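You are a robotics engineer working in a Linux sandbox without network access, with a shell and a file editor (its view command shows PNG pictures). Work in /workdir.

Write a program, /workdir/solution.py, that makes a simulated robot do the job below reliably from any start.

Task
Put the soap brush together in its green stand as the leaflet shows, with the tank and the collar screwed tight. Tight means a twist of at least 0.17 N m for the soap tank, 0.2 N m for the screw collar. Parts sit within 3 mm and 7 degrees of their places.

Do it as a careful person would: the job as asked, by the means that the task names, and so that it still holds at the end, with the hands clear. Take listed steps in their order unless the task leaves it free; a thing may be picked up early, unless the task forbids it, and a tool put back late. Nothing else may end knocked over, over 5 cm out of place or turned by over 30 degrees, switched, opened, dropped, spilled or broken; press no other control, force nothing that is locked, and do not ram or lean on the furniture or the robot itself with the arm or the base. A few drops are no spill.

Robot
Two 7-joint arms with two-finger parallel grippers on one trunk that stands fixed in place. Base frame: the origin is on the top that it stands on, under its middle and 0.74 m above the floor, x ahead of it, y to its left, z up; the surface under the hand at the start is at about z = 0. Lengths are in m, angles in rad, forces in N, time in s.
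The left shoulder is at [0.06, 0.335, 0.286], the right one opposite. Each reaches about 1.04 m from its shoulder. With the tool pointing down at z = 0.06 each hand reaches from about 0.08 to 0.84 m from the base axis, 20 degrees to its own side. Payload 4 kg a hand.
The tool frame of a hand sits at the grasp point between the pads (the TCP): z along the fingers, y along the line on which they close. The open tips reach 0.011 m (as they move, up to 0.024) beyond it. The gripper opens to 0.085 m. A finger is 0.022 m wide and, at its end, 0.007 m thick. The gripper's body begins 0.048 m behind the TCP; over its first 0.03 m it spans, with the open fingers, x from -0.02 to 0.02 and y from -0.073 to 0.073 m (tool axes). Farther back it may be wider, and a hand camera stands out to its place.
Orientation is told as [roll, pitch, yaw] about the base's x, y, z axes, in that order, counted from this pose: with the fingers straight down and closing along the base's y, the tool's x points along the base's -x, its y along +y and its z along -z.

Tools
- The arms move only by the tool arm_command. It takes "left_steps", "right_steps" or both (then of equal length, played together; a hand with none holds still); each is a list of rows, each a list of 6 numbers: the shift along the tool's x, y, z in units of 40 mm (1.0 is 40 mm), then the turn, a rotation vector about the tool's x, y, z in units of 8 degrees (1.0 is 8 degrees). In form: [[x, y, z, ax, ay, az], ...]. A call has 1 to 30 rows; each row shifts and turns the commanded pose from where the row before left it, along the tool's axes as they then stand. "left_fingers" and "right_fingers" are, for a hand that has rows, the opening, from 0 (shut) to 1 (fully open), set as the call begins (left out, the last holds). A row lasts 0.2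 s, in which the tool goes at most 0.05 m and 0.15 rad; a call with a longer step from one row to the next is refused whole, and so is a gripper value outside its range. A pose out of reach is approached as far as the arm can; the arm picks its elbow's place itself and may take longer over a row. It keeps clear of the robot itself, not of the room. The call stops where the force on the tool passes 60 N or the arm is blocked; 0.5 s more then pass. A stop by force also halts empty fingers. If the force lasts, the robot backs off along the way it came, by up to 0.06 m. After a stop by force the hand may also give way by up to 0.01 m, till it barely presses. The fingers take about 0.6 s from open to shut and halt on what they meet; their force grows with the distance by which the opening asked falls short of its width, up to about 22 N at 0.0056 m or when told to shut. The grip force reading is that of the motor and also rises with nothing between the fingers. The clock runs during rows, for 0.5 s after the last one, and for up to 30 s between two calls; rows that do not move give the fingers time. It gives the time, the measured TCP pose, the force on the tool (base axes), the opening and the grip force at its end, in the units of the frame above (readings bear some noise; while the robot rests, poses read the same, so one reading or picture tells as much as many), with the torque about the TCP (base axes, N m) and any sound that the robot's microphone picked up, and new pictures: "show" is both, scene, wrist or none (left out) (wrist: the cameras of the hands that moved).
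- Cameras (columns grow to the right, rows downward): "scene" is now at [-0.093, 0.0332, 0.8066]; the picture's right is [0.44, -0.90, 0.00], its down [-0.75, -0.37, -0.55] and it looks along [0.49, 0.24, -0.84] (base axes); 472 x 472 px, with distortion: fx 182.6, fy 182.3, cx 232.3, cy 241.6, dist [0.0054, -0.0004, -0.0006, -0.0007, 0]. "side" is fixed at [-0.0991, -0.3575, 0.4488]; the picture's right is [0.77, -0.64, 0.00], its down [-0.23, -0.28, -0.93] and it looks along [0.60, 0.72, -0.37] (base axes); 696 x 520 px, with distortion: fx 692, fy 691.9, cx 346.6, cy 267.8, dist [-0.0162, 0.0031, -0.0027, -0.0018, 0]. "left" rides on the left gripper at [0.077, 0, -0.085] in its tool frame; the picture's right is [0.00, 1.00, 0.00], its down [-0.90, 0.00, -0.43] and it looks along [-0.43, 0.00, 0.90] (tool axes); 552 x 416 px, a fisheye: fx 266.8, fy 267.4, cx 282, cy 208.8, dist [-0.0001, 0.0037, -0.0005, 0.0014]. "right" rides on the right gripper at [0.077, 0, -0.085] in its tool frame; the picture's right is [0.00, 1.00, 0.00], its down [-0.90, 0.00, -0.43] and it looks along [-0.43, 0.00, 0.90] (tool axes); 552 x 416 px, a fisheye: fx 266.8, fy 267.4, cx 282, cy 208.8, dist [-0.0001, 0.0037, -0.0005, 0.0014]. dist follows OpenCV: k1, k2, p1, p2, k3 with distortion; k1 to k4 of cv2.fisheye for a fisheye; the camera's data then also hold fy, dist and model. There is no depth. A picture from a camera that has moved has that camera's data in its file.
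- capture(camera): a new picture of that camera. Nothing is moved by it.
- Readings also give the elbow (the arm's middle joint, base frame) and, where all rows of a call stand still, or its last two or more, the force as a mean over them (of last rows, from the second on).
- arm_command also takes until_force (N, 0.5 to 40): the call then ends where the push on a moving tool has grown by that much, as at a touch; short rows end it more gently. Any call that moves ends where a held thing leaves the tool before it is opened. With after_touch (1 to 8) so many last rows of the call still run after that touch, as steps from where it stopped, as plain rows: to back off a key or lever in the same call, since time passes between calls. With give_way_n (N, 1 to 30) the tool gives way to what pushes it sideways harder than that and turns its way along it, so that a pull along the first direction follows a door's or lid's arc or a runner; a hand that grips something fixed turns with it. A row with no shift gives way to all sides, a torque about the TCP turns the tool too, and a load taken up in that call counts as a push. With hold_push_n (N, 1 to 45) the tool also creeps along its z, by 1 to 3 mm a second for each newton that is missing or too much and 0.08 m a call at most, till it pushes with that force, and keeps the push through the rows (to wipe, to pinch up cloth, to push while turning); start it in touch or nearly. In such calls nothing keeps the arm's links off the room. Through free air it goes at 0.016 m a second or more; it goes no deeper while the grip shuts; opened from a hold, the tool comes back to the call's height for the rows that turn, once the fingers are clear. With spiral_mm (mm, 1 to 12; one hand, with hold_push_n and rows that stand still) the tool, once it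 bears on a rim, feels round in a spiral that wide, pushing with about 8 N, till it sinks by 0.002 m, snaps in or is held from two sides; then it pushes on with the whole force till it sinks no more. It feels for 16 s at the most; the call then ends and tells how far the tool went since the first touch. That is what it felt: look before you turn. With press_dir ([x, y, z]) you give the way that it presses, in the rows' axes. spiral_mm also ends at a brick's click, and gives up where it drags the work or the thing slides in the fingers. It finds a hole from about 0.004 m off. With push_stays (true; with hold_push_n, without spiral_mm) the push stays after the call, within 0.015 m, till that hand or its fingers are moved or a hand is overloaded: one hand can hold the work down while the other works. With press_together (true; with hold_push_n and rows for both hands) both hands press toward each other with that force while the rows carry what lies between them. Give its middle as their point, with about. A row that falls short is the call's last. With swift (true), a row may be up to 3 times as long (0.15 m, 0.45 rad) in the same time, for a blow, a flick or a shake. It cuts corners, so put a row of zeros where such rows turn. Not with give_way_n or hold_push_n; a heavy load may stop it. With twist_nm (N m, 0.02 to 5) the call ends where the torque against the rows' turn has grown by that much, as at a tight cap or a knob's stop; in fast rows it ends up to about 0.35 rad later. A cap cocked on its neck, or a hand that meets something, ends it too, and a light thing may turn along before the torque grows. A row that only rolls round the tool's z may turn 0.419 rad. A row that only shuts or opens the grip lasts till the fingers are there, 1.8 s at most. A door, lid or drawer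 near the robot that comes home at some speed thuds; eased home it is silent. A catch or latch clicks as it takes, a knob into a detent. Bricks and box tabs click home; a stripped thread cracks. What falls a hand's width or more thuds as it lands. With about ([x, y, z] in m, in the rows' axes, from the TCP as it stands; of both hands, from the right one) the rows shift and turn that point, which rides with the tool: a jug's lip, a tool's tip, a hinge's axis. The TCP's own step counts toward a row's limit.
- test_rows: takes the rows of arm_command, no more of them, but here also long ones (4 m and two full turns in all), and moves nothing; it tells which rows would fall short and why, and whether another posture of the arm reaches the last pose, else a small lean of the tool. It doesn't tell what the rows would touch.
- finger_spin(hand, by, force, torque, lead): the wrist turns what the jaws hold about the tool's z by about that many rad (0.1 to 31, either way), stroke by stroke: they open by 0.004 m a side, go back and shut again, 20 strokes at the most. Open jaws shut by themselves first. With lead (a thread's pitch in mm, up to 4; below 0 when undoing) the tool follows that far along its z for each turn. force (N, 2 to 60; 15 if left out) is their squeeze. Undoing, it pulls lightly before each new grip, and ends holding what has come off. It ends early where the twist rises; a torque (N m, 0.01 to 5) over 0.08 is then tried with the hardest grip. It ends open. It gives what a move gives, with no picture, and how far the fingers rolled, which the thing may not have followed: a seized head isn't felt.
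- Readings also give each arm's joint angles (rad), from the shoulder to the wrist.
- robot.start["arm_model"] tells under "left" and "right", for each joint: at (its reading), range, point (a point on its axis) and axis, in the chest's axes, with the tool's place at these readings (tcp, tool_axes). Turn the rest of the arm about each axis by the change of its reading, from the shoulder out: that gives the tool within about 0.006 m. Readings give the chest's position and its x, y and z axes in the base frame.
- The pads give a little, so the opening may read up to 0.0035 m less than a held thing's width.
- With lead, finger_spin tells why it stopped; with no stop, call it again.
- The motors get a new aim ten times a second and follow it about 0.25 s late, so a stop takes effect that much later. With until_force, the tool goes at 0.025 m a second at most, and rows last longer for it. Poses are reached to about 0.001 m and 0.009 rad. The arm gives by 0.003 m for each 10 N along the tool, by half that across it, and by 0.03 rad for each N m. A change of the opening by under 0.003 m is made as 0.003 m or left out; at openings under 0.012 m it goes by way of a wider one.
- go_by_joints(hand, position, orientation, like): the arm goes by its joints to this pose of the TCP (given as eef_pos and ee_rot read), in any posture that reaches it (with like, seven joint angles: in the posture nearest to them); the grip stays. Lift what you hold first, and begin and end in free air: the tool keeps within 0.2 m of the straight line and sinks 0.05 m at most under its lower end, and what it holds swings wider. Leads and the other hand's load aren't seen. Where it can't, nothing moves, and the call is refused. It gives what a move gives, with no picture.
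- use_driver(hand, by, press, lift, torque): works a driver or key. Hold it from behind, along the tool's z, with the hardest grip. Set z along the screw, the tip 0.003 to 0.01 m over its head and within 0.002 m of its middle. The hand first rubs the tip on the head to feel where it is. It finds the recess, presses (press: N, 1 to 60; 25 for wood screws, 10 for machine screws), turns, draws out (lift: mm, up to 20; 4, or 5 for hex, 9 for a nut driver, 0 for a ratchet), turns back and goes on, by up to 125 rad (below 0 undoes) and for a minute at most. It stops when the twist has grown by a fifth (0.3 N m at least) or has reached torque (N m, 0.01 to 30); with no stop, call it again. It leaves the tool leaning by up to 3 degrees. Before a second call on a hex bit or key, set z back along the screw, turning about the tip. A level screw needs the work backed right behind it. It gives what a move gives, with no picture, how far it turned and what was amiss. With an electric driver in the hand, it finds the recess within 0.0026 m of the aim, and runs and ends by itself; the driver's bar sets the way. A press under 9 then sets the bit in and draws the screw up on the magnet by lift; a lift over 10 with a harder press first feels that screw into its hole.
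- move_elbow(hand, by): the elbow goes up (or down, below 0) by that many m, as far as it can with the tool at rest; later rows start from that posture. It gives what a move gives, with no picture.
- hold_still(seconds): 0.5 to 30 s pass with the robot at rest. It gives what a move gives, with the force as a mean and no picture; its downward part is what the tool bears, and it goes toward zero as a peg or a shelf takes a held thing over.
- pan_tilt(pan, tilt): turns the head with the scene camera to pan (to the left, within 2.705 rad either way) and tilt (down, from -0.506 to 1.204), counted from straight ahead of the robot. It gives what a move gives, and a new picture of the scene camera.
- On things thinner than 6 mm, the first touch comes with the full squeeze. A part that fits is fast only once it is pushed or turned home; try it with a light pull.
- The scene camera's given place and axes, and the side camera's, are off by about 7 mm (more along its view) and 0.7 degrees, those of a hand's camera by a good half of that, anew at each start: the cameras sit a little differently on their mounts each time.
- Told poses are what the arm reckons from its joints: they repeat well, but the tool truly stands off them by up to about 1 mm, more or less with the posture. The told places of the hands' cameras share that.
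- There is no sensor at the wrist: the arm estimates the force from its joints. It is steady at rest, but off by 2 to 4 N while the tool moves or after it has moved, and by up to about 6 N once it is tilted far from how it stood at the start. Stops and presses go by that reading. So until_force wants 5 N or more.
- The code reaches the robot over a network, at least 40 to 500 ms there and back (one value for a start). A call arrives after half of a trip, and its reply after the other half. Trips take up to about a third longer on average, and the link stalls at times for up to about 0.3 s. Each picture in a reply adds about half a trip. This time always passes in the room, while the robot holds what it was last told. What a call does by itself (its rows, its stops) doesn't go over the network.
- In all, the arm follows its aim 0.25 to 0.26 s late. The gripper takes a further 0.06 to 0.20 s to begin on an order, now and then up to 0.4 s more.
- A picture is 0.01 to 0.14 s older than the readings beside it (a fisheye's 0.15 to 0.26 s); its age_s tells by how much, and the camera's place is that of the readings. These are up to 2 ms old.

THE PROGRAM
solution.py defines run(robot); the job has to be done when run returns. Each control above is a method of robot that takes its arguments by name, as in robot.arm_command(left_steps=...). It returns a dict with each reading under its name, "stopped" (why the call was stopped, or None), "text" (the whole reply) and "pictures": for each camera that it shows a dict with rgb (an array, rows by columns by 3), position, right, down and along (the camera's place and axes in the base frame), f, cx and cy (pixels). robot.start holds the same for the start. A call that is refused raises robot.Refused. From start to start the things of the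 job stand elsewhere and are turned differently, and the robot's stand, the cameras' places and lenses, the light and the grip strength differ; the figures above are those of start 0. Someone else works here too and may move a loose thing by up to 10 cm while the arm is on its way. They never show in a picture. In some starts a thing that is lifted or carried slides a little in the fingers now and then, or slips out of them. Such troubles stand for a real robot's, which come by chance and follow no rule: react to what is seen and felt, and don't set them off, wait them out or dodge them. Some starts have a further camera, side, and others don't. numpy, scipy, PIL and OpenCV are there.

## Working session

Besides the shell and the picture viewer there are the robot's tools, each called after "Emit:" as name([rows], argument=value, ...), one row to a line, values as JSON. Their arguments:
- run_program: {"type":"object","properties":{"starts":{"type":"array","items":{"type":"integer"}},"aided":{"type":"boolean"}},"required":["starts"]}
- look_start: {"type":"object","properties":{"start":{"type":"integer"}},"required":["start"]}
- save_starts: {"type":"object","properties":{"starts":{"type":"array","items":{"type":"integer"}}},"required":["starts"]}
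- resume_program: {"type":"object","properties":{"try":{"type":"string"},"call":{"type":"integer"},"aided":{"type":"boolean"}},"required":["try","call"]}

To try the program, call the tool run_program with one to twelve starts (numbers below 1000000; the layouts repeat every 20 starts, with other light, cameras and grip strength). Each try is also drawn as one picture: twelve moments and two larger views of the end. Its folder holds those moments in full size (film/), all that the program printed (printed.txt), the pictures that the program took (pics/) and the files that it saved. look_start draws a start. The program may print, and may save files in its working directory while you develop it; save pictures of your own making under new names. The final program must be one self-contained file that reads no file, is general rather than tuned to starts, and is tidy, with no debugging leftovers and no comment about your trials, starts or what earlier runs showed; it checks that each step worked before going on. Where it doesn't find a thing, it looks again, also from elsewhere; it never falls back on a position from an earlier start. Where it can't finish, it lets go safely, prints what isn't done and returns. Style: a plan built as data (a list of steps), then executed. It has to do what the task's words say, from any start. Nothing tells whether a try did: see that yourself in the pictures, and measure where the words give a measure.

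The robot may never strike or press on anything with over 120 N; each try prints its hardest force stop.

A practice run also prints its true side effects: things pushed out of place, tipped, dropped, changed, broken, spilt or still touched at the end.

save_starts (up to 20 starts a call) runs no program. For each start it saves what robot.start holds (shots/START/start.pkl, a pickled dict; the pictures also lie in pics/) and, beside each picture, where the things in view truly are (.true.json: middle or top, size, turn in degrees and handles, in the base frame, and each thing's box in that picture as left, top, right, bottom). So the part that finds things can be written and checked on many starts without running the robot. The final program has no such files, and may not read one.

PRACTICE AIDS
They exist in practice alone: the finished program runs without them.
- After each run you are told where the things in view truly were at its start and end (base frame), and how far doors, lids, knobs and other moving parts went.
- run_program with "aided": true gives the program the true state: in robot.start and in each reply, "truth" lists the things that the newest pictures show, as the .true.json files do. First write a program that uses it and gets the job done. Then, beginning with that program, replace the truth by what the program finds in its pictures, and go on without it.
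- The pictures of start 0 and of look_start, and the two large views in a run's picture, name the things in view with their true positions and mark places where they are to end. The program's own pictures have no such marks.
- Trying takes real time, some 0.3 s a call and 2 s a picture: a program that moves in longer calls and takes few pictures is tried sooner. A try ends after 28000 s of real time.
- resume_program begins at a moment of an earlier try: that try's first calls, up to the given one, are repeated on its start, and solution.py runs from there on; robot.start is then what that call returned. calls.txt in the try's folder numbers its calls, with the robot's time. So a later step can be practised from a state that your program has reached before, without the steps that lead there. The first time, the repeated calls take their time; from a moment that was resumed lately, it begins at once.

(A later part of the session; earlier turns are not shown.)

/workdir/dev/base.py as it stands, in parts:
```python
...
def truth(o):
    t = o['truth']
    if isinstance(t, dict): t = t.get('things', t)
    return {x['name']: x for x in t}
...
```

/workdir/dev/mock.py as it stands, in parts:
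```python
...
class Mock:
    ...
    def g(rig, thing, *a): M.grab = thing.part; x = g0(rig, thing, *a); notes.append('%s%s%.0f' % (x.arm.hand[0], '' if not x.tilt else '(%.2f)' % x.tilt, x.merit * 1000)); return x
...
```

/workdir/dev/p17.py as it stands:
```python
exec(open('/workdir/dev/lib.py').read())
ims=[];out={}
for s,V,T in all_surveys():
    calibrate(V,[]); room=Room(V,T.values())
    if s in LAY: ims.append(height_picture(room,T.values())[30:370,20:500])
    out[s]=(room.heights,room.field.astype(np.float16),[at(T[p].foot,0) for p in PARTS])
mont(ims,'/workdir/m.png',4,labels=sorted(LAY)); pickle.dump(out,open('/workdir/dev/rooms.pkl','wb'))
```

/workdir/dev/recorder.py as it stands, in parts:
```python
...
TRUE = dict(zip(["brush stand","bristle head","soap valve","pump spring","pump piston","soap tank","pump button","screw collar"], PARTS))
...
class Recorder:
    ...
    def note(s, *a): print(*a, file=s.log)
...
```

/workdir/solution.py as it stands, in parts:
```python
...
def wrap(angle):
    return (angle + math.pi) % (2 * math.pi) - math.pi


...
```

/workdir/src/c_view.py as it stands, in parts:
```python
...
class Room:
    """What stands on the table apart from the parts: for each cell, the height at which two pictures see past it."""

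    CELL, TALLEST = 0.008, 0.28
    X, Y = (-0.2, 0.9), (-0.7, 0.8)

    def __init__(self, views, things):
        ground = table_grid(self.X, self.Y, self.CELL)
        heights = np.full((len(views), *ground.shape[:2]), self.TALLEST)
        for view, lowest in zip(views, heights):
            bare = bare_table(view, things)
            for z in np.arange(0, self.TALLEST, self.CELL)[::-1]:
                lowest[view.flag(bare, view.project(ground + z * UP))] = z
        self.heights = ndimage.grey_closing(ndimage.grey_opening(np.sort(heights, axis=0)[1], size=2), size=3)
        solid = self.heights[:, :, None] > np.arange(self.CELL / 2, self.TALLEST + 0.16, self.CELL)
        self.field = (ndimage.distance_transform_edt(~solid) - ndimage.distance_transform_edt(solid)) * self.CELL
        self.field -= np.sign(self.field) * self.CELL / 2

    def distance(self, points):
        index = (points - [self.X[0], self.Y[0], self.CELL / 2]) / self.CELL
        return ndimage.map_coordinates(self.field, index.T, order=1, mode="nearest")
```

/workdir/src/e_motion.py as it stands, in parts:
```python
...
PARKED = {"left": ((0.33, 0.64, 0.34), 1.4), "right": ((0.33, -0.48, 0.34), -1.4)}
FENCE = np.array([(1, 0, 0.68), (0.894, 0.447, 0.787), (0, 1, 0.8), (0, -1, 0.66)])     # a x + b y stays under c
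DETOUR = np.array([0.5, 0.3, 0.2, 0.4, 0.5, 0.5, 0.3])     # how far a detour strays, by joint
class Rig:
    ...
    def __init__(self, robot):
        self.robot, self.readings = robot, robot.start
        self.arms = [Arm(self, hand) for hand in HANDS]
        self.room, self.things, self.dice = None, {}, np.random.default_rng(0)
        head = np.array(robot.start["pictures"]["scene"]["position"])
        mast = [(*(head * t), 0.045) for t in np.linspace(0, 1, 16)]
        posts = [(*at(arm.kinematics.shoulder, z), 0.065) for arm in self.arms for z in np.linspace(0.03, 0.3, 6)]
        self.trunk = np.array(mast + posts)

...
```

View /workdir/m.png

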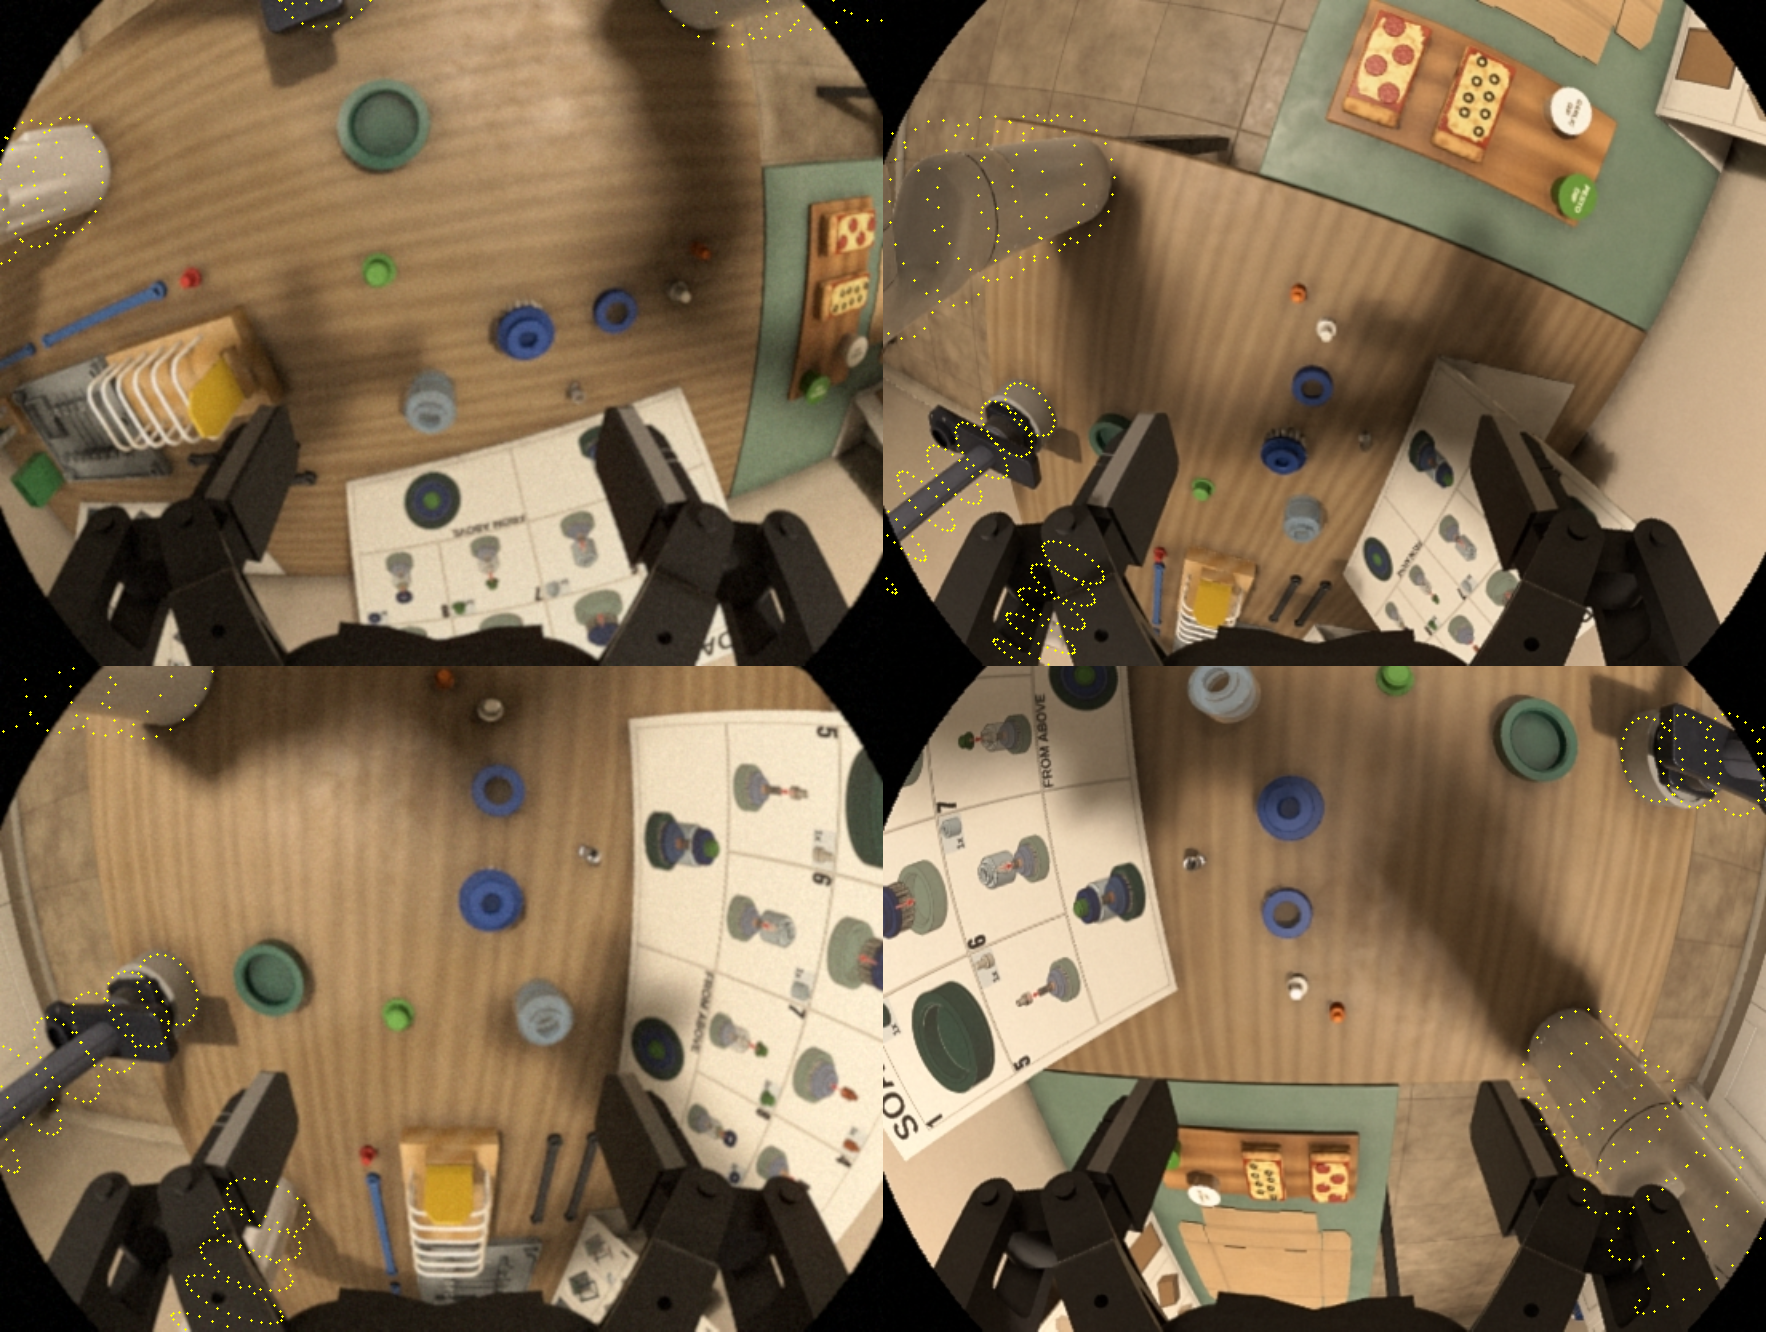

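```bash
cd /workdir && python - <<'E'
def sub(f,a,b):
    s=open(f).read(); assert a in s,(f,a); open(f,'w').write(s.replace(a,b))
sub('src/e_motion.py',"(1, 0, 0.68)","(1, 0, 0.693)")
sub('src/e_motion.py',"0.045) for t in np.linspace(0, 1, 16)]","0.036) for t in np.linspace(0, 1, 21)]")
sub('src/e_motion.py',"z), 0.065) for arm in self.arms for z in np.linspace(0.03, 0.3, 6)]","z), 0.058) for arm in self.arms for z in np.linspace(0.03, 0.3, 8)]")
sub('src/c_view.py','''        solid = self.heights''','''        self.heights[np.linalg.norm(ground, axis=2) < 0.1].clip(max=0)
        solid = self.heights''')
sub('src/c_view.py','''        self.heights[np.linalg.norm(ground, axis=2) < 0.1].clip(max=0)
''','''        self.heights = np.minimum(self.heights, np.where(np.linalg.norm(ground, axis=2) < 0.1, self.MAST_FOOT, 1))
''')
sub('src/c_view.py',"CELL, TALLEST = 0.008, 0.28","CELL, TALLEST, MAST_FOOT = 0.008, 0.28, 0.14")
E
cat > dev/wrap.py <<'E'

_run = run
def run(robot):
    import builtins, traceback
    R = Recorder(robot); g = globals()
    def say(*a): builtins.print(R.n, *a); R.note('PRINT', *a)
    g['print'] = say
    def tagged(name):
        f = getattr(Job, name)
        def call(job, *a):
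            R.tag = name + ' ' + ' '.join(x.name for x in a if isinstance(x, Part)); R.note('==', R.tag); R.job = job
            return f(job, *a)
        setattr(Job, name, call)
    for name in ('find', 'review_stack', 'pick', 'insert', 'release', 'put_back', 'screw', 'tighten', 'let_go', 'right'):
        if hasattr(Job, name): tagged(name)
    def noted(owner, name, show):
        f = owner[name] if isinstance(owner, dict) else getattr(owner, name)
        def call(*a):
            out = f(*a); R.note('  #', name, show(out, *a)); return out
        owner.__setitem__(name, call) if isinstance(owner, dict) else setattr(owner, name, call)
    def err(t):
        x = [x for n, x in R.truth.items() if TRUE[n] is t.part]
        return np.round((t.middle - x[0]['centre']) * 1000, 1) if x else np.round(t.middle * 1000)
    noted(g, 'misfit', lambda o, *a: round(o, 3))
    noted(g, 'choose_grasp', lambda o, *a: (o.arm.hand, round(float(o.merit), 3), o.tilt, round(float(o.pick_heading), 2), round(float(o.place_heading), 2)))
    noted(g, 'choose_hold', lambda o, *a: (o.holder.hand, round(float(o.merit), 3), round(float(o.heading), 2), o.holder_posture.round(2).tolist()))
    noted(Job, 'fit_stacked', lambda o, *a: '%s %s %.2f %.2f' % (o[0].part.name, err(o[0]), o[1], o[2]))
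    noted(Job, 'sight', lambda o, job, *a: ' '.join('%s%s' % (p.name.split()[-1], err(t)) for p, t in job.things.items()))
    noted(Job, 'check_loose', lambda o, job, view, target=None: target and err(job.things[target]))
    noted(Job, 'twist', lambda o, job, *a: '%.2f %s' % (o, [round(math.degrees(x)) for x in job.turned.values()]))
    if 'meddle' in g: meddle(R)
    try: _run(R)
    except Exception: say(traceback.format_exc()[-1500:])
    say('t=%.0f wall=%.0f' % (R.last['time_s'], _time.time() - R.t0))
E
cat > dev/build.sh <<'E'
#!/bin/bash
cd /workdir
if [ "$1" = final ]; then cat src/[a-z]_*.py > solution.py; else cat src/[a-z]_*.py dev/recorder.py dev/wrap.py $1 > solution.py; fi
python -c "import ast;ast.parse(open('/workdir/solution.py').read())"; wc -l solution.py; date
E
chmod +x dev/build.sh; export OMP_NUM_THREADS=1 OPENBLAS_NUM_THREADS=1; python dev/p17.py; python dev/mock.py dev/rooms.pkl 7 10 11 18 | grep -v "^The"; dev/build.sh
```

```text
7 t=595 calls 228 pics 44 cpu 4 l17 l16 l17 l17 l17 HOLD-l37/q3=0.0,q5=2.3 l18 l17 HOLD-l37/q3=-0.3,q5=-0.4
10 t=602 calls 230 pics 44 cpu 5 l16 l17 l16 l17 l17 HOLD-l27/q3=0.0,q5=2.3 l17 via2 l17 HOLD-l27/q3=0.0,q5=2.3 via1
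11 t=616 calls 238 pics 44 cpu 6 r15 r17 r16 r17 r17 HOLD-l17/q3=-0.6,q5=-2.6 via2 r15 via2 r17 HOLD-l18/q3=-0.6,q5=-2.6 via2 via2
18 t=605 calls 239 pics 44 cpu 4 l16 l16 l17 l17 l17 HOLD-r34/q3=0.0,q5=-0.7 r17 r17 HOLD-r37/q3=0.0,q5=2.1 via1
1489 solution.py
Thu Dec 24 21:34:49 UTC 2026
```

Emit:
run_program(starts=[21,22], aided=true)

```text
start 21: the program crashed; ended at 0 s after 0 calls; force stops 0; side effects: none; picture: runs/028_start21/film.png
truly, at the start (base frame, m): brush stand middle [0.356, 0.03, 0.011], turned 89.0 degrees; bristle head middle [0.363, 0.286, 0.019], turned 152.0 degrees; soap valve middle [0.434, 0.127, 0.013], turned -74.0 degrees; pump spring middle [0.233, 0.137, 0.013], turned -22.0 degrees; pump piston middle [0.391, 0.127, 0.014], turned 34.0 degrees; pump button middle [0.264, 0.062, 0.01], turned -56.0 degrees; soap tank middle [0.199, -0.014, 0.026], turned 46.0 degrees; screw collar middle [0.397, -0.071, 0.007], turned -70.0 degrees; caddy divider middle [0.328, -0.193, 0.081], turned 0.0 degrees; plate hoop middle [0.328, -0.223, 0.052], turned -90.0 degrees; plate hoop middle [0.328, -0.253, 0.052], turned -90.0 degrees; leaflet middle [0.611, 0.09, 0.133], turned -89.0 degrees; plate hoop middle [0.328, -0.283, 0.052], turned -90.0 degrees; short rail middle [0.458, -0.285, 0.005], turned -90.0 degrees; plate hoop middle [0.328, -0.313, 0.052], turned -90.0 degrees; short rail middle [0.51, -0.285, 0.005], turned -90.0 degrees
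truly, at the end (base frame, m): brush stand middle [0.356, 0.03, 0.011], turned 89.0 degrees; bristle head middle [0.363, 0.286, 0.019], turned 152.0 degrees; soap valve middle [0.434, 0.127, 0.013], turned -74.0 degrees; pump spring middle [0.233, 0.137, 0.013], turned -22.0 degrees; pump piston middle [0.391, 0.127, 0.014], turned 34.0 degrees; pump button middle [0.264, 0.062, 0.01], turned -56.0 degrees; soap tank middle [0.199, -0.014, 0.026], turned 46.0 degrees; screw collar middle [0.397, -0.071, 0.007], turned -70.0 degrees; caddy divider middle [0.328, -0.193, 0.081], turned 0.0 degrees; plate hoop middle [0.328, -0.223, 0.052], turned -90.0 degrees; plate hoop middle [0.328, -0.253, 0.052], turned -90.0 degrees; leaflet middle [0.611, 0.09, 0.133], turned -89.0 degrees; plate hoop middle [0.328, -0.283, 0.052], turned -90.0 degrees; short rail middle [0.458, -0.285, 0.005], turned -90.0 degrees; plate hoop middle [0.328, -0.313, 0.052], turned -90.0 degrees; short rail middle [0.51, -0.285, 0.005], turned -90.0 degrees
0 Traceback (most recent call last):
  File "solution.py", line 1487, in run
    try: _run(R)
         ~~~~^^^
  File "solution.py", line 1389, in run
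    getattr(job, verb)(part)
    ~~~~~~~~~~~~~~~~~~^^^^^^
  File "solution.py", line 1466, in call
    R.tag = name + ' ' + ' '.join(x.name for x in a if isinstance(x, Part)); R.note('==', R.tag); R.job = job
                                                                             ~~~~~~^^^^^^^^^^^^^
  File "solution.py", line 1424, in note
    def note(s, *a): print(*a, file=s.log)
                     ~~~~~^^^^^^^^^^^^^^^^
TypeError: run.<locals>.say() got an unexpected keyword argument 'file'

Traceback (most recent call last):
  File "solution.py", line 1487, in run
    try: _run(R)
         ~~~~^^^
  File "solution.py", line 1389, in run
    getattr(job, verb)(part)
    ~~~~~~~~~~~~~~~~~~^^^^^^
  File "solution.py", line 1466, in call
    R.tag = name + ' ' + ' '.join(x.name for x in a if isinstance(x, Part)); R.note('==', R.tag); R.job = job
                                                                             ~~~~~~^^^^^^^^^^^^^
  File "solution.py", line 1424, in note
    def note(s, *a): print(*a, file=s.log)
                     ~~~~~^^^^^^^^^^^^^^^^
TypeError: run.<locals>.say() got an unexpected keyword argument 'file'

During handling of the above exception, another exception occurred:

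Traceback (most recent call last):
  File "solution.py", line 1488, in run
    except Exception: say(traceback.format_exc()[-1500:])
                      ~~~^^^^^^^^^^^^^^^^^^^^^^^^^^^^^^^^
  File "solution.py", line 1461, in say
    def say(*a): builtins.print(R.n, *a); R.note('PRINT', *a)
                                          ~~~~~~^^^^^^^^^^^^^
  File "solution.py", line 1424, in note
    def note(s, *a): print(*a, file=s.log)
                     ~~~~~^^^^^^^^^^^^^^^^
TypeError: run.<locals>.say() got an unexpected keyword argument 'file'

start 22: the program crashed; ended at 0 s after 0 calls; force stops 0; side effects: none; picture: runs/028_start22/film.png
truly, at the start (base frame, m): brush stand middle [0.22, 0.286, 0.011], turned 130.0 degrees; bristle head middle [0.313, 0.113, 0.019], turned 70.0 degrees; soap valve middle [0.326, 0.222, 0.013], turned 168.0 degrees; pump spring middle [0.458, 0.253, 0.013], turned 158.0 degrees; pump piston middle [0.358, 0.029, 0.014], turned 142.0 degrees; pump button middle [0.228, 0.046, 0.01], turned 50.0 degrees; soap tank middle [0.418, 0.144, 0.026], turned -173.0 degrees; screw collar middle [0.245, -0.106, 0.007], turned -90.0 degrees; caddy divider middle [0.328, -0.193, 0.081], turned 0.0 degrees; garlic dip middle [0.494, 0.545, 0.024], turned -90.0 degrees; olive slice middle [0.411, 0.51, 0.021], turned -90.0 degrees; plate hoop middle [0.328, -0.223, 0.052], turned -90.0 degrees; pesto dip middle [0.534, 0.475, 0.024], turned -90.0 degrees; serving board middle [0.429, 0.51, 0.005], turned -90.0 degrees; salami slice middle [0.329, 0.51, 0.021], turned -90.0 degrees; leaflet middle [0.633, 0.115, 0.133], turned -90.0 degrees
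truly, at the end (base frame, m): brush stand middle [0.22, 0.286, 0.011], turned 130.0 degrees; bristle head middle [0.313, 0.113, 0.019], turned 70.0 degrees; soap valve middle [0.326, 0.222, 0.013], turned 168.0 degrees; pump spring middle [0.458, 0.253, 0.013], turned 158.0 degrees; pump piston middle [0.358, 0.029, 0.014], turned 142.0 degrees; pump button middle [0.228, 0.046, 0.01], turned 50.0 degrees; soap tank middle [0.418, 0.144, 0.026], turned -173.0 degrees; screw collar middle [0.245, -0.106, 0.007], turned -90.0 degrees; caddy divider middle [0.328, -0.193, 0.081], turned 0.0 degrees; garlic dip middle [0.494, 0.545, 0.024], turned -90.0 degrees; olive slice middle [0.411, 0.51, 0.021], turned -90.0 degrees; plate hoop middle [0.328, -0.223, 0.052], turned -90.0 degrees; pesto dip middle [0.534, 0.475, 0.024], turned -90.0 degrees; serving board middle [0.429, 0.51, 0.005], turned -90.0 degrees; salami slice middle [0.329, 0.51, 0.021], turned -90.0 degrees; leaflet middle [0.633, 0.115, 0.133], turned -90.0 degrees
0 Traceback (most recent call last):
  File "solution.py", line 1487, in run
    try: _run(R)
         ~~~~^^^
  File "solution.py", line 1389, in run
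    getattr(job, verb)(part)
    ~~~~~~~~~~~~~~~~~~^^^^^^
  File "solution.py", line 1466, in call
    R.tag = name + ' ' + ' '.join(x.name for x in a if isinstance(x, Part)); R.note('==', R.tag); R.job = job
                                                                             ~~~~~~^^^^^^^^^^^^^
  File "solution.py", line 1424, in note
    def note(s, *a): print(*a, file=s.log)
                     ~~~~~^^^^^^^^^^^^^^^^
TypeError: run.<locals>.say() got an unexpected keyword argument 'file'

Traceback (most recent call last):
  File "solution.py", line 1487, in run
    try: _run(R)
         ~~~~^^^
  File "solution.py", line 1389, in run
    getattr(job, verb)(part)
    ~~~~~~~~~~~~~~~~~~^^^^^^
  File "solution.py", line 1466, in call
    R.tag = name + ' ' + ' '.join(x.name for x in a if isinstance(x, Part)); R.note('==', R.tag); R.job = job
                                                                             ~~~~~~^^^^^^^^^^^^^
  File "solution.py", line 1424, in note
    def note(s, *a): print(*a, file=s.log)
                     ~~~~~^^^^^^^^^^^^^^^^
TypeError: run.<locals>.say() got an unexpected keyword argument 'file'

During handling of the above exception, another exception occurred:

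Traceback (most recent call last):
  File "solution.py", line 1488, in run
    except Exception: say(traceback.format_exc()[-1500:])
                      ~~~^^^^^^^^^^^^^^^^^^^^^^^^^^^^^^^^
  File "solution.py", line 1461, in say
    def say(*a): builtins.print(R.n, *a); R.note('PRINT', *a)
                                          ~~~~~~^^^^^^^^^^^^^
  File "solution.py", line 1424, in note
    def note(s, *a): print(*a, file=s.log)
                     ~~~~~^^^^^^^^^^^^^^^^
TypeError: run.<locals>.say() got an unexpected keyword argument 'file'
```

```bash
cd /workdir && sed -i 's/def note(s, \*a): print(\*a, file=s.log)/def note(s, *a): s.log.write(" ".join(map(str, a)) + "\\n")/' dev/recorder.py && grep -n "def note(" dev/recorder.py && dev/build.sh
```

```text
25:    def note(s, *a): s.log.write(" ".join(map(str, a)) + "\n")
1489 solution.py
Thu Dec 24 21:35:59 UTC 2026
```

Emit:
run_program(starts=[21,22], aided=true)

```text
start 21: the program ran to its end; ended at 581 s after 314 calls; force stops 0; side effects: none; picture: runs/029_start21/film.png
truly, at the start (base frame, m): brush stand middle [0.356, 0.03, 0.011], turned 89.0 degrees; bristle head middle [0.363, 0.286, 0.019], turned 152.0 degrees; soap valve middle [0.434, 0.127, 0.013], turned -74.0 degrees; pump spring middle [0.233, 0.137, 0.013], turned -22.0 degrees; pump piston middle [0.391, 0.127, 0.014], turned 34.0 degrees; pump button middle [0.264, 0.062, 0.01], turned -56.0 degrees; soap tank middle [0.199, -0.014, 0.026], turned 46.0 degrees; screw collar middle [0.397, -0.071, 0.007], turned -70.0 degrees; caddy divider middle [0.328, -0.193, 0.081], turned 0.0 degrees; plate hoop middle [0.328, -0.223, 0.052], turned -90.0 degrees; plate hoop middle [0.328, -0.253, 0.052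], turned -90.0 degrees; leaflet middle [0.611, 0.09, 0.133], turned -89.0 degrees; plate hoop middle [0.328, -0.283, 0.052], turned -90.0 degrees; short rail middle [0.458, -0.285, 0.005], turned -90.0 degrees; plate hoop middle [0.328, -0.313, 0.052], turned -90.0 degrees; short rail middle [0.51, -0.285, 0.005], turned -90.0 degrees
truly, at the end (base frame, m): brush stand middle [0.356, 0.03, 0.011], turned 89.0 degrees; bristle head middle [0.356, 0.03, 0.025], turned 116.0 degrees; soap valve middle [0.356, 0.03, 0.047], turned -87.0 degrees; pump spring middle [0.355, 0.03, 0.063], turned -19.0 degrees; pump piston middle [0.355, 0.03, 0.08], turned 21.0 degrees; pump button middle [0.356, 0.029, 0.096], turned -75.0 degrees; soap tank middle [0.356, 0.03, 0.06], turned 75.0 degrees; screw collar middle [0.356, 0.03, 0.086], turned -97.0 degrees; plate hoop middle [0.328, -0.373, 0.052], turned -90.0 degrees; plate hoop middle [0.328, -0.343, 0.052], turned -90.0 degrees; plate hoop middle [0.328, -0.313, 0.052], turned -90.0 degrees; plate hoop middle [0.328, -0.283, 0.052], turned -90.0 degrees; salami slice middle [0.329, 0.51, 0.021], turned -90.0 degrees; drainer base middle [0.373, -0.575, 0.016], turned -90.0 degrees; olive slice middle [0.411, 0.51, 0.021], turned -90.0 degrees; long rail middle [0.226, -0.41, 0.005], turned -90.0 degrees
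36 Setback: the bristle head is not where it stood.
314 The brush is put together and screwed tight.
314 t=581 wall=1072

start 22: the program ran to its end; ended at 698 s after 312 calls; force stops 0; side effects: none; picture: runs/029_start22/film.png
truly, at the start (base frame, m): brush stand middle [0.22, 0.286, 0.011], turned 130.0 degrees; bristle head middle [0.313, 0.113, 0.019], turned 70.0 degrees; soap valve middle [0.326, 0.222, 0.013], turned 168.0 degrees; pump spring middle [0.458, 0.253, 0.013], turned 158.0 degrees; pump piston middle [0.358, 0.029, 0.014], turned 142.0 degrees; pump button middle [0.228, 0.046, 0.01], turned 50.0 degrees; soap tank middle [0.418, 0.144, 0.026], turned -173.0 degrees; screw collar middle [0.245, -0.106, 0.007], turned -90.0 degrees; caddy divider middle [0.328, -0.193, 0.081], turned 0.0 degrees; garlic dip middle [0.494, 0.545, 0.024], turned -90.0 degrees; olive slice middle [0.411, 0.51, 0.021], turned -90.0 degrees; plate hoop middle [0.328, -0.223, 0.052], turned -90.0 degrees; pesto dip middle [0.534, 0.475, 0.024], turned -90.0 degrees; serving board middle [0.429, 0.51, 0.005], turned -90.0 degrees; salami slice middle [0.329, 0.51, 0.021], turned -90.0 degrees; leaflet middle [0.633, 0.115, 0.133], turned -90.0 degrees
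truly, at the end (base frame, m): brush stand middle [0.219, 0.287, 0.011], turned 131.0 degrees; bristle head middle [0.218, 0.288, 0.025], turned 86.0 degrees; soap valve middle [0.218, 0.288, 0.047], turned -168.0 degrees; pump spring middle [0.219, 0.288, 0.063], turned -179.0 degrees; pump piston middle [0.22, 0.288, 0.08], turned 179.0 degrees; pump button middle [0.228, 0.046, 0.01], turned 50.0 degrees; soap tank middle [0.218, 0.288, 0.066], turned -141.0 degrees; screw collar middle [0.245, -0.106, 0.007], turned -90.0 degrees; plate hoop middle [0.328, -0.373, 0.052], turned -90.0 degrees; plate hoop middle [0.328, -0.343, 0.052], turned -90.0 degrees; plate hoop middle [0.328, -0.313, 0.052], turned -90.0 degrees; plate hoop middle [0.328, -0.283, 0.052], turned -90.0 degrees; salami slice middle [0.329, 0.51, 0.021], turned -90.0 degrees; drainer base middle [0.373, -0.575, 0.016], turned -90.0 degrees; olive slice middle [0.411, 0.51, 0.021], turned -90.0 degrees; long rail middle [0.226, -0.41, 0.005], turned -90.0 degrees
127 Setback: it found no way there; nothing moved.
158 Setback: it found no way there; nothing moved.
186 Setback: it found no way there; nothing moved.
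215 Setback: it found no way there; nothing moved.
244 Setback: it found no way there; nothing moved.
272 Setback: it found no way there; nothing moved.
300 Setback: it found no way there; nothing moved.
312 Not done: screw the soap tank, fit the pump button, fit the screw collar, screw the screw collar.
312 t=698 wall=843
```

```bash
cd /workdir && ls && wc -l src/* && cat dev/build.sh && cat src/a_geometry.py src/b_parts.py
```

```text
dev
m.png
mont.py
pics
runs
shots
show.py
solution.py
src
start0
t1.py
t2.py
t3.py
t4.py
v
  179 src/a_geometry.py
   82 src/b_parts.py
  144 src/c_view.py
  150 src/d_edges.py
  122 src/d_find.py
  204 src/e_motion.py
  170 src/f_plans.py
  348 src/g_job.py
 1399 total
#!/bin/bash
cd /workdir
if [ "$1" = final ]; then cat src/[a-z]_*.py > solution.py; else cat src/[a-z]_*.py dev/recorder.py dev/wrap.py $1 > solution.py; fi
python -c "import ast;ast.parse(open('/workdir/solution.py').read())"; wc -l solution.py; date
import math
from collections import Counter, defaultdict
from contextlib import nullcontext, suppress
from dataclasses import dataclass
from functools import cache, cached_property
from itertools import combinations, product

import cv2
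import numpy as np
from scipy import ndimage
from scipy.optimize import least_squares
from scipy.spatial.transform import Rotation

MM = 0.001
UP = np.array([0.0, 0.0, 1.0])
HANDS = ("left", "right")


class Trouble(Exception):
    """A step cannot be carried out as things stand."""


class Lost(Trouble):
    """Something is not where it was thought to be."""


# ---------------------------------------------------------------- geometry

ZERO_TOOL = np.diag([-1.0, 1.0, -1.0])
FULL_OPENING = 0.085
LINKS = 10      # how many spheres stand for a forearm and its wrist


def axes_from_angles(angles):
    return Rotation.from_euler("xyz", angles).as_matrix() @ ZERO_TOOL


def angles_from_axes(axes):
    return Rotation.from_matrix(axes @ ZERO_TOOL).as_euler("xyz")


def level(heading):
    return np.array([math.cos(heading), math.sin(heading), 0.0])


def tool_axes(heading, tilt=0.0):
    """Fingers down with the camera toward `heading`; `tilt` swings the fingers up toward that side."""
    x = math.cos(tilt) * level(heading) + math.sin(tilt) * UP
    z = math.sin(tilt) * level(heading) - math.cos(tilt) * UP
    return np.column_stack([x, np.cross(z, x), z])


def at(xy, z):
    return np.array([xy[0], xy[1], z], float)


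def wrap(angle):
    return (angle + math.pi) % (2 * math.pi) - math.pi


def unit(vectors):
    return vectors / np.maximum(np.linalg.norm(vectors, axis=-1, keepdims=True), 1e-12)


def across_axis(axis, angles):
    """Unit vectors all round an axis."""
    first = unit(np.cross(axis, [1.0, 0.0, 0.0] if abs(axis[0]) < 0.8 else [0.0, 1.0, 0.0]))
    return np.outer(np.cos(angles), first) + np.outer(np.sin(angles), np.cross(axis, first))


def tip_reach(opening):
    """How far the fingertips stand beyond the TCP; they move on an arc as they close."""
    return math.sqrt(0.0575 ** 2 - (opening / 2 - 0.0057) ** 2) - 0.033


class Kinematics:
    """Forward and inverse kinematics of one arm, from the robot's own model."""

    def __init__(self, start, hand):
        model = start["arm_model"][hand]
        chest, origin = np.array(start["chest axes"], float).T, np.array(start["chest position"], float)
        self.zero, self.limits = np.array(model["at"]), np.array(model["range"])
        self.points = np.array(model["point"]) @ chest.T + origin
        self.axes = np.array(model["axis"]) @ chest.T
        self.axes /= np.linalg.norm(self.axes, axis=1)[:, None]
        self.cross = [np.cross(np.eye(3), axis) for axis in self.axes]
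        self.tcp = chest @ np.array(model["tcp"]) + origin
        self.tool = Rotation.from_matrix(chest @ np.array(model["tool_axes"]).T).as_matrix()
        tcp, _, joints, _ = self.forward(np.zeros(7))
        self.shoulder = joints[1]
        self.upper, self.fore, self.hand = np.diff([joints[1, 2], joints[3, 2], joints[5, 2], tcp[2]])

    def forward(self, q):
        """TCP, tool axes, and a point and the axis of every joint."""
        turn, shift = np.eye(3), np.zeros(3)
        joints, axes = np.zeros((7, 3)), np.zeros((7, 3))
        for i, (angle, k) in enumerate(zip(q - self.zero, self.cross)):
            joints[i], axes[i] = turn @ self.points[i] + shift, turn @ self.axes[i]
            turn = turn @ (np.eye(3) + math.sin(angle) * k + (1 - math.cos(angle)) * k @ k)
            shift = joints[i] - turn @ self.points[i]
        return turn @ self.tcp + shift, turn @ self.tool, joints, axes

    def margin(self, q):
        return min((q - self.limits[:, 0]).min(), (self.limits[:, 1] - q).min())

    def refine(self, position, axes, q):
        """The posture next to q, with the same elbow roll, that gives the pose; None if there is none."""
        q, free = np.array(q, float), [0, 1, 3, 4, 5, 6]
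        for _ in range(12):
            tcp, tool, joints, directions = self.forward(q)
            error = np.r_[position - tcp, 0.15 * np.cross(tool.T, axes.T).sum(axis=0)]
            if np.linalg.norm(error) < 2e-4:
                return q
            jacobian = np.vstack([np.cross(directions, tcp - joints).T, 0.3 * directions.T])[:, free]
            step = jacobian.T @ np.linalg.solve(jacobian @ jacobian.T + 2e-5 * np.eye(6), error)
            q[free] += step * min(1.0, 0.4 / np.abs(step).max())
        return None

    def postures(self, position, axes):
        """Elbow-up postures for a pose, the one with the least wrist roll first."""
        wrist = position - self.hand * axes[:, 2] - self.shoulder
        bend = (wrist @ wrist - self.upper ** 2 - self.fore ** 2) / (2 * self.upper * self.fore)
        if abs(bend) >= 1:
            return []
        q = np.zeros(7)
        q[0] = math.atan2(wrist[1], wrist[0]) * np.sign(self.axes[0, 2])
        q[3] = math.acos(bend)
        q[1] = math.atan2(math.hypot(*wrist[:2]), wrist[2]) - math.atan2(
            self.fore * math.sin(q[3]), self.upper + self.fore * bend)
        _, tool, _, directions = self.forward(q)
        m = tool.T @ axes
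        signs = np.sign([directions[4] @ tool[:, 2], directions[5] @ tool[:, 1], directions[6] @ tool[:, 2]])
        roll, pitch = math.atan2(m[1, 2], m[0, 2]), math.acos(np.clip(m[2, 2], -1, 1))
        spin = math.atan2(m[2, 1], -m[2, 0])
        found = []
        for wrist_angles in ([roll, pitch, spin], [roll + math.pi, -pitch, spin + math.pi]):
            q[4:] = wrap(signs * wrist_angles)
            solved = self.refine(position, axes, q) if self.margin(q) > -0.05 else None
            if solved is not None and self.margin(solved) > 0.03:
                found.append(solved)
        return sorted(found, key=lambda posture: abs(posture[4]))

    def swings(self, position, axes):
        """The elbow-up postures for a pose, and those with the elbow swung to either side."""
        for upright in self.postures(position, axes):
            yield upright
            for swing in (0.3, -0.3):
                posture = upright
                for _ in range(3):
                    posture = self.refine(position, axes, posture + swing * np.eye(7)[2])
                    if posture is None or self.margin(posture) < 0.05:
                        break
                    yield posture


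def hand_spheres(opening):
    """Rows of (x, y, z, radius) in the tool frame that cover the gripper and its camera."""
    tip, pad = tip_reach(opening), opening / 2 + 0.004
    half = [(x, pad, tip - back, 0.007) for back in (0.005, 0.016) for x in (-0.005, 0.005)]
    half += [(0, pad + 0.006, tip - 0.034, 0.014), (0, 0.7 * pad + 0.02, -0.042, 0.018),
             (0, 0.044 + 0.12 * opening, -0.065, 0.021), (0, 0.015, -0.07, 0.024), (0, 0.018, -0.098, 0.038)]
    middle = [(0, 0, -0.135, 0.046), (0.077, 0, -0.098, 0.026), (0.055, 0, -0.125, 0.028)]
    return np.array(half + [(x, -y, z, r) for x, y, z, r in half] + middle)


def link_spheres(joints, tcp):
    """Spheres over the forearm and the wrist, down to the gripper's flange."""
    elbow, wrist = joints[3], joints[5]
    fore = [(*(elbow + (wrist - elbow) * t), 0.062) for t in np.linspace(0, 1, LINKS - 3)]
    return np.array(fore + [(*(wrist + (tcp - wrist) * t), 0.052) for t in (0.15, 0.3, 0.43)])


def placed(spheres, position, axes):
    return np.column_stack([spheres[:, :3] @ axes.T + position, spheres[:, 3]])


def gap_between(first, second):
    apart = np.linalg.norm(first[:, None, :3] - second[None, :, :3], axis=2)
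    return (apart - first[:, None, 3] - second[None, :, 3]).min()


# ---------------------------------------------------------------- the parts

@dataclass(frozen=True, eq=False)
class Part:
    """A turned shape. Its sizes are in mm; heights count from its own foot, `seat` from the table."""

    name: str
    outline: tuple          # half cross-section as (radius, height) corners
    tint: tuple             # its warmth and greenness, less those of the table
    least: float            # a poorer match of this shape and tint is something else
    seat: float             # height of its foot in the finished brush
    width: float = 0.0      # between the pads when it is held
    tips: float = 0.0       # height of the fingertips when it is held
    thread: float = 0.0     # how far it sinks while it is screwed home
    tight: float = 0.0      # the twist that it needs, N m
    grip: float = 0.0       # the opening that is asked for to hold it, m; only a soft part is spared the full squeeze

    @property
    def radius(self):
        return max(r for r, _ in self.outline) * MM

    @property
    def height(self):
        return max(z for _, z in self.outline) * MM


STAND = Part("stand", ((0, 0), (38, 0), (38, 22), (30, 22), (28, 19), (28, 6), (0, 6)),
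             tint=(-0.48, 0.15), least=0.2, seat=0)
HEAD = Part("bristle head", ((0, 0), (25.5, 0), (25.5, 22), (27, 22), (27, 28), (19, 30), (19, 38), (8.1, 37.6),
                             (7.7, 28.5), (0, 28.5)),
            tint=(-0.75, -0.13), least=0.3, seat=6, width=53.4, tips=21)
VALVE = Part("soap valve", ((0, 0), (7, 0), (7.2, 16), (3.7, 16), (3.8, 24.5), (0, 24.5)),
             tint=(0.5, 0), least=0.11, seat=34, width=13.9, tips=11)
SPRING = Part("pump spring", ((5, 0), (6.6, 0), (6.6, 26), (5, 26)),
              tint=(-0.16, -0.015), least=0.16, seat=50, width=12.9, tips=12)
PISTON = Part("pump piston", ((7.7, 0), (9.7, 0), (9.7, 12), (5.2, 12.7), (5.3, 27.7), (0, 27.7), (0, 10), (7.7, 10)),
              tint=(-0.2, -0.015), least=0.25, seat=66, width=19.1, tips=2)
TANK = Part("soap tank", ((21, 0), (26, 0), (26, 41), (16.7, 44), (16.7, 52), (10.5, 52), (10.5, 42), (21, 40)),
            tint=(-0.45, -0.03), least=0.25, seat=34, width=51.6, tips=20, thread=6, tight=0.17)
BUTTON = Part("pump button", ((0, 0), (16.4, 0), (16.4, 2), (11.2, 2.5), (11.2, 17.6), (8.5, 20.3), (0, 20.3)),
              tint=(-0.05, 0.35), least=0.22, seat=86, width=21, tips=7, grip=0.0185)
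COLLAR = Part("screw collar", ((18.7, 0), (22, 0), (22, 14), (12.4, 14), (12.4, 12.5), (18.7, 12.5)),
              tint=(-0.65, -0.13), least=0.3, seat=78, width=43.5, tips=3, thread=6, tight=0.2)
PARTS = (STAND, HEAD, VALVE, SPRING, PISTON, TANK, BUTTON, COLLAR)
PITCH = 3 * MM


@dataclass
class Thing:
    """A part where it is: the middle of its foot, and its axis from foot to top."""

    part: Part
    foot: np.ndarray
    axis: np.ndarray

    @property
    def middle(self):
        return self.foot + self.axis * self.part.height / 2

    def shifted(self, shift):
        return Thing(self.part, self.foot + shift, self.axis)

    def distance(self, points):
        """From each point to the cylinder that encloses the part."""
        offset = points - self.middle
        along = offset @ self.axis
        across = np.linalg.norm(offset - along[:, None] * self.axis, axis=1)
        gaps = np.stack([across - self.part.radius, np.abs(along) - self.part.height / 2])
        return np.linalg.norm(np.maximum(gaps, 0), axis=0) + np.minimum(gaps.max(axis=0), 0)

    def spheres(self):
        """Rows of (x, y, z, radius) that fill the enclosing cylinder."""
        size = min(self.part.radius, self.part.height / 2, 0.012)
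        ring = (self.part.radius - size) * across_axis(self.axis, np.arange(8) * math.pi / 4)
        centres = np.vstack([self.foot + self.axis * z + ring for z in (size, self.part.height - size)])
        return np.column_stack([centres, np.full(len(centres), 1.2 * size)])


def standing(part, xy, z=0.0):
    return Thing(part, at(xy, z), UP)
```

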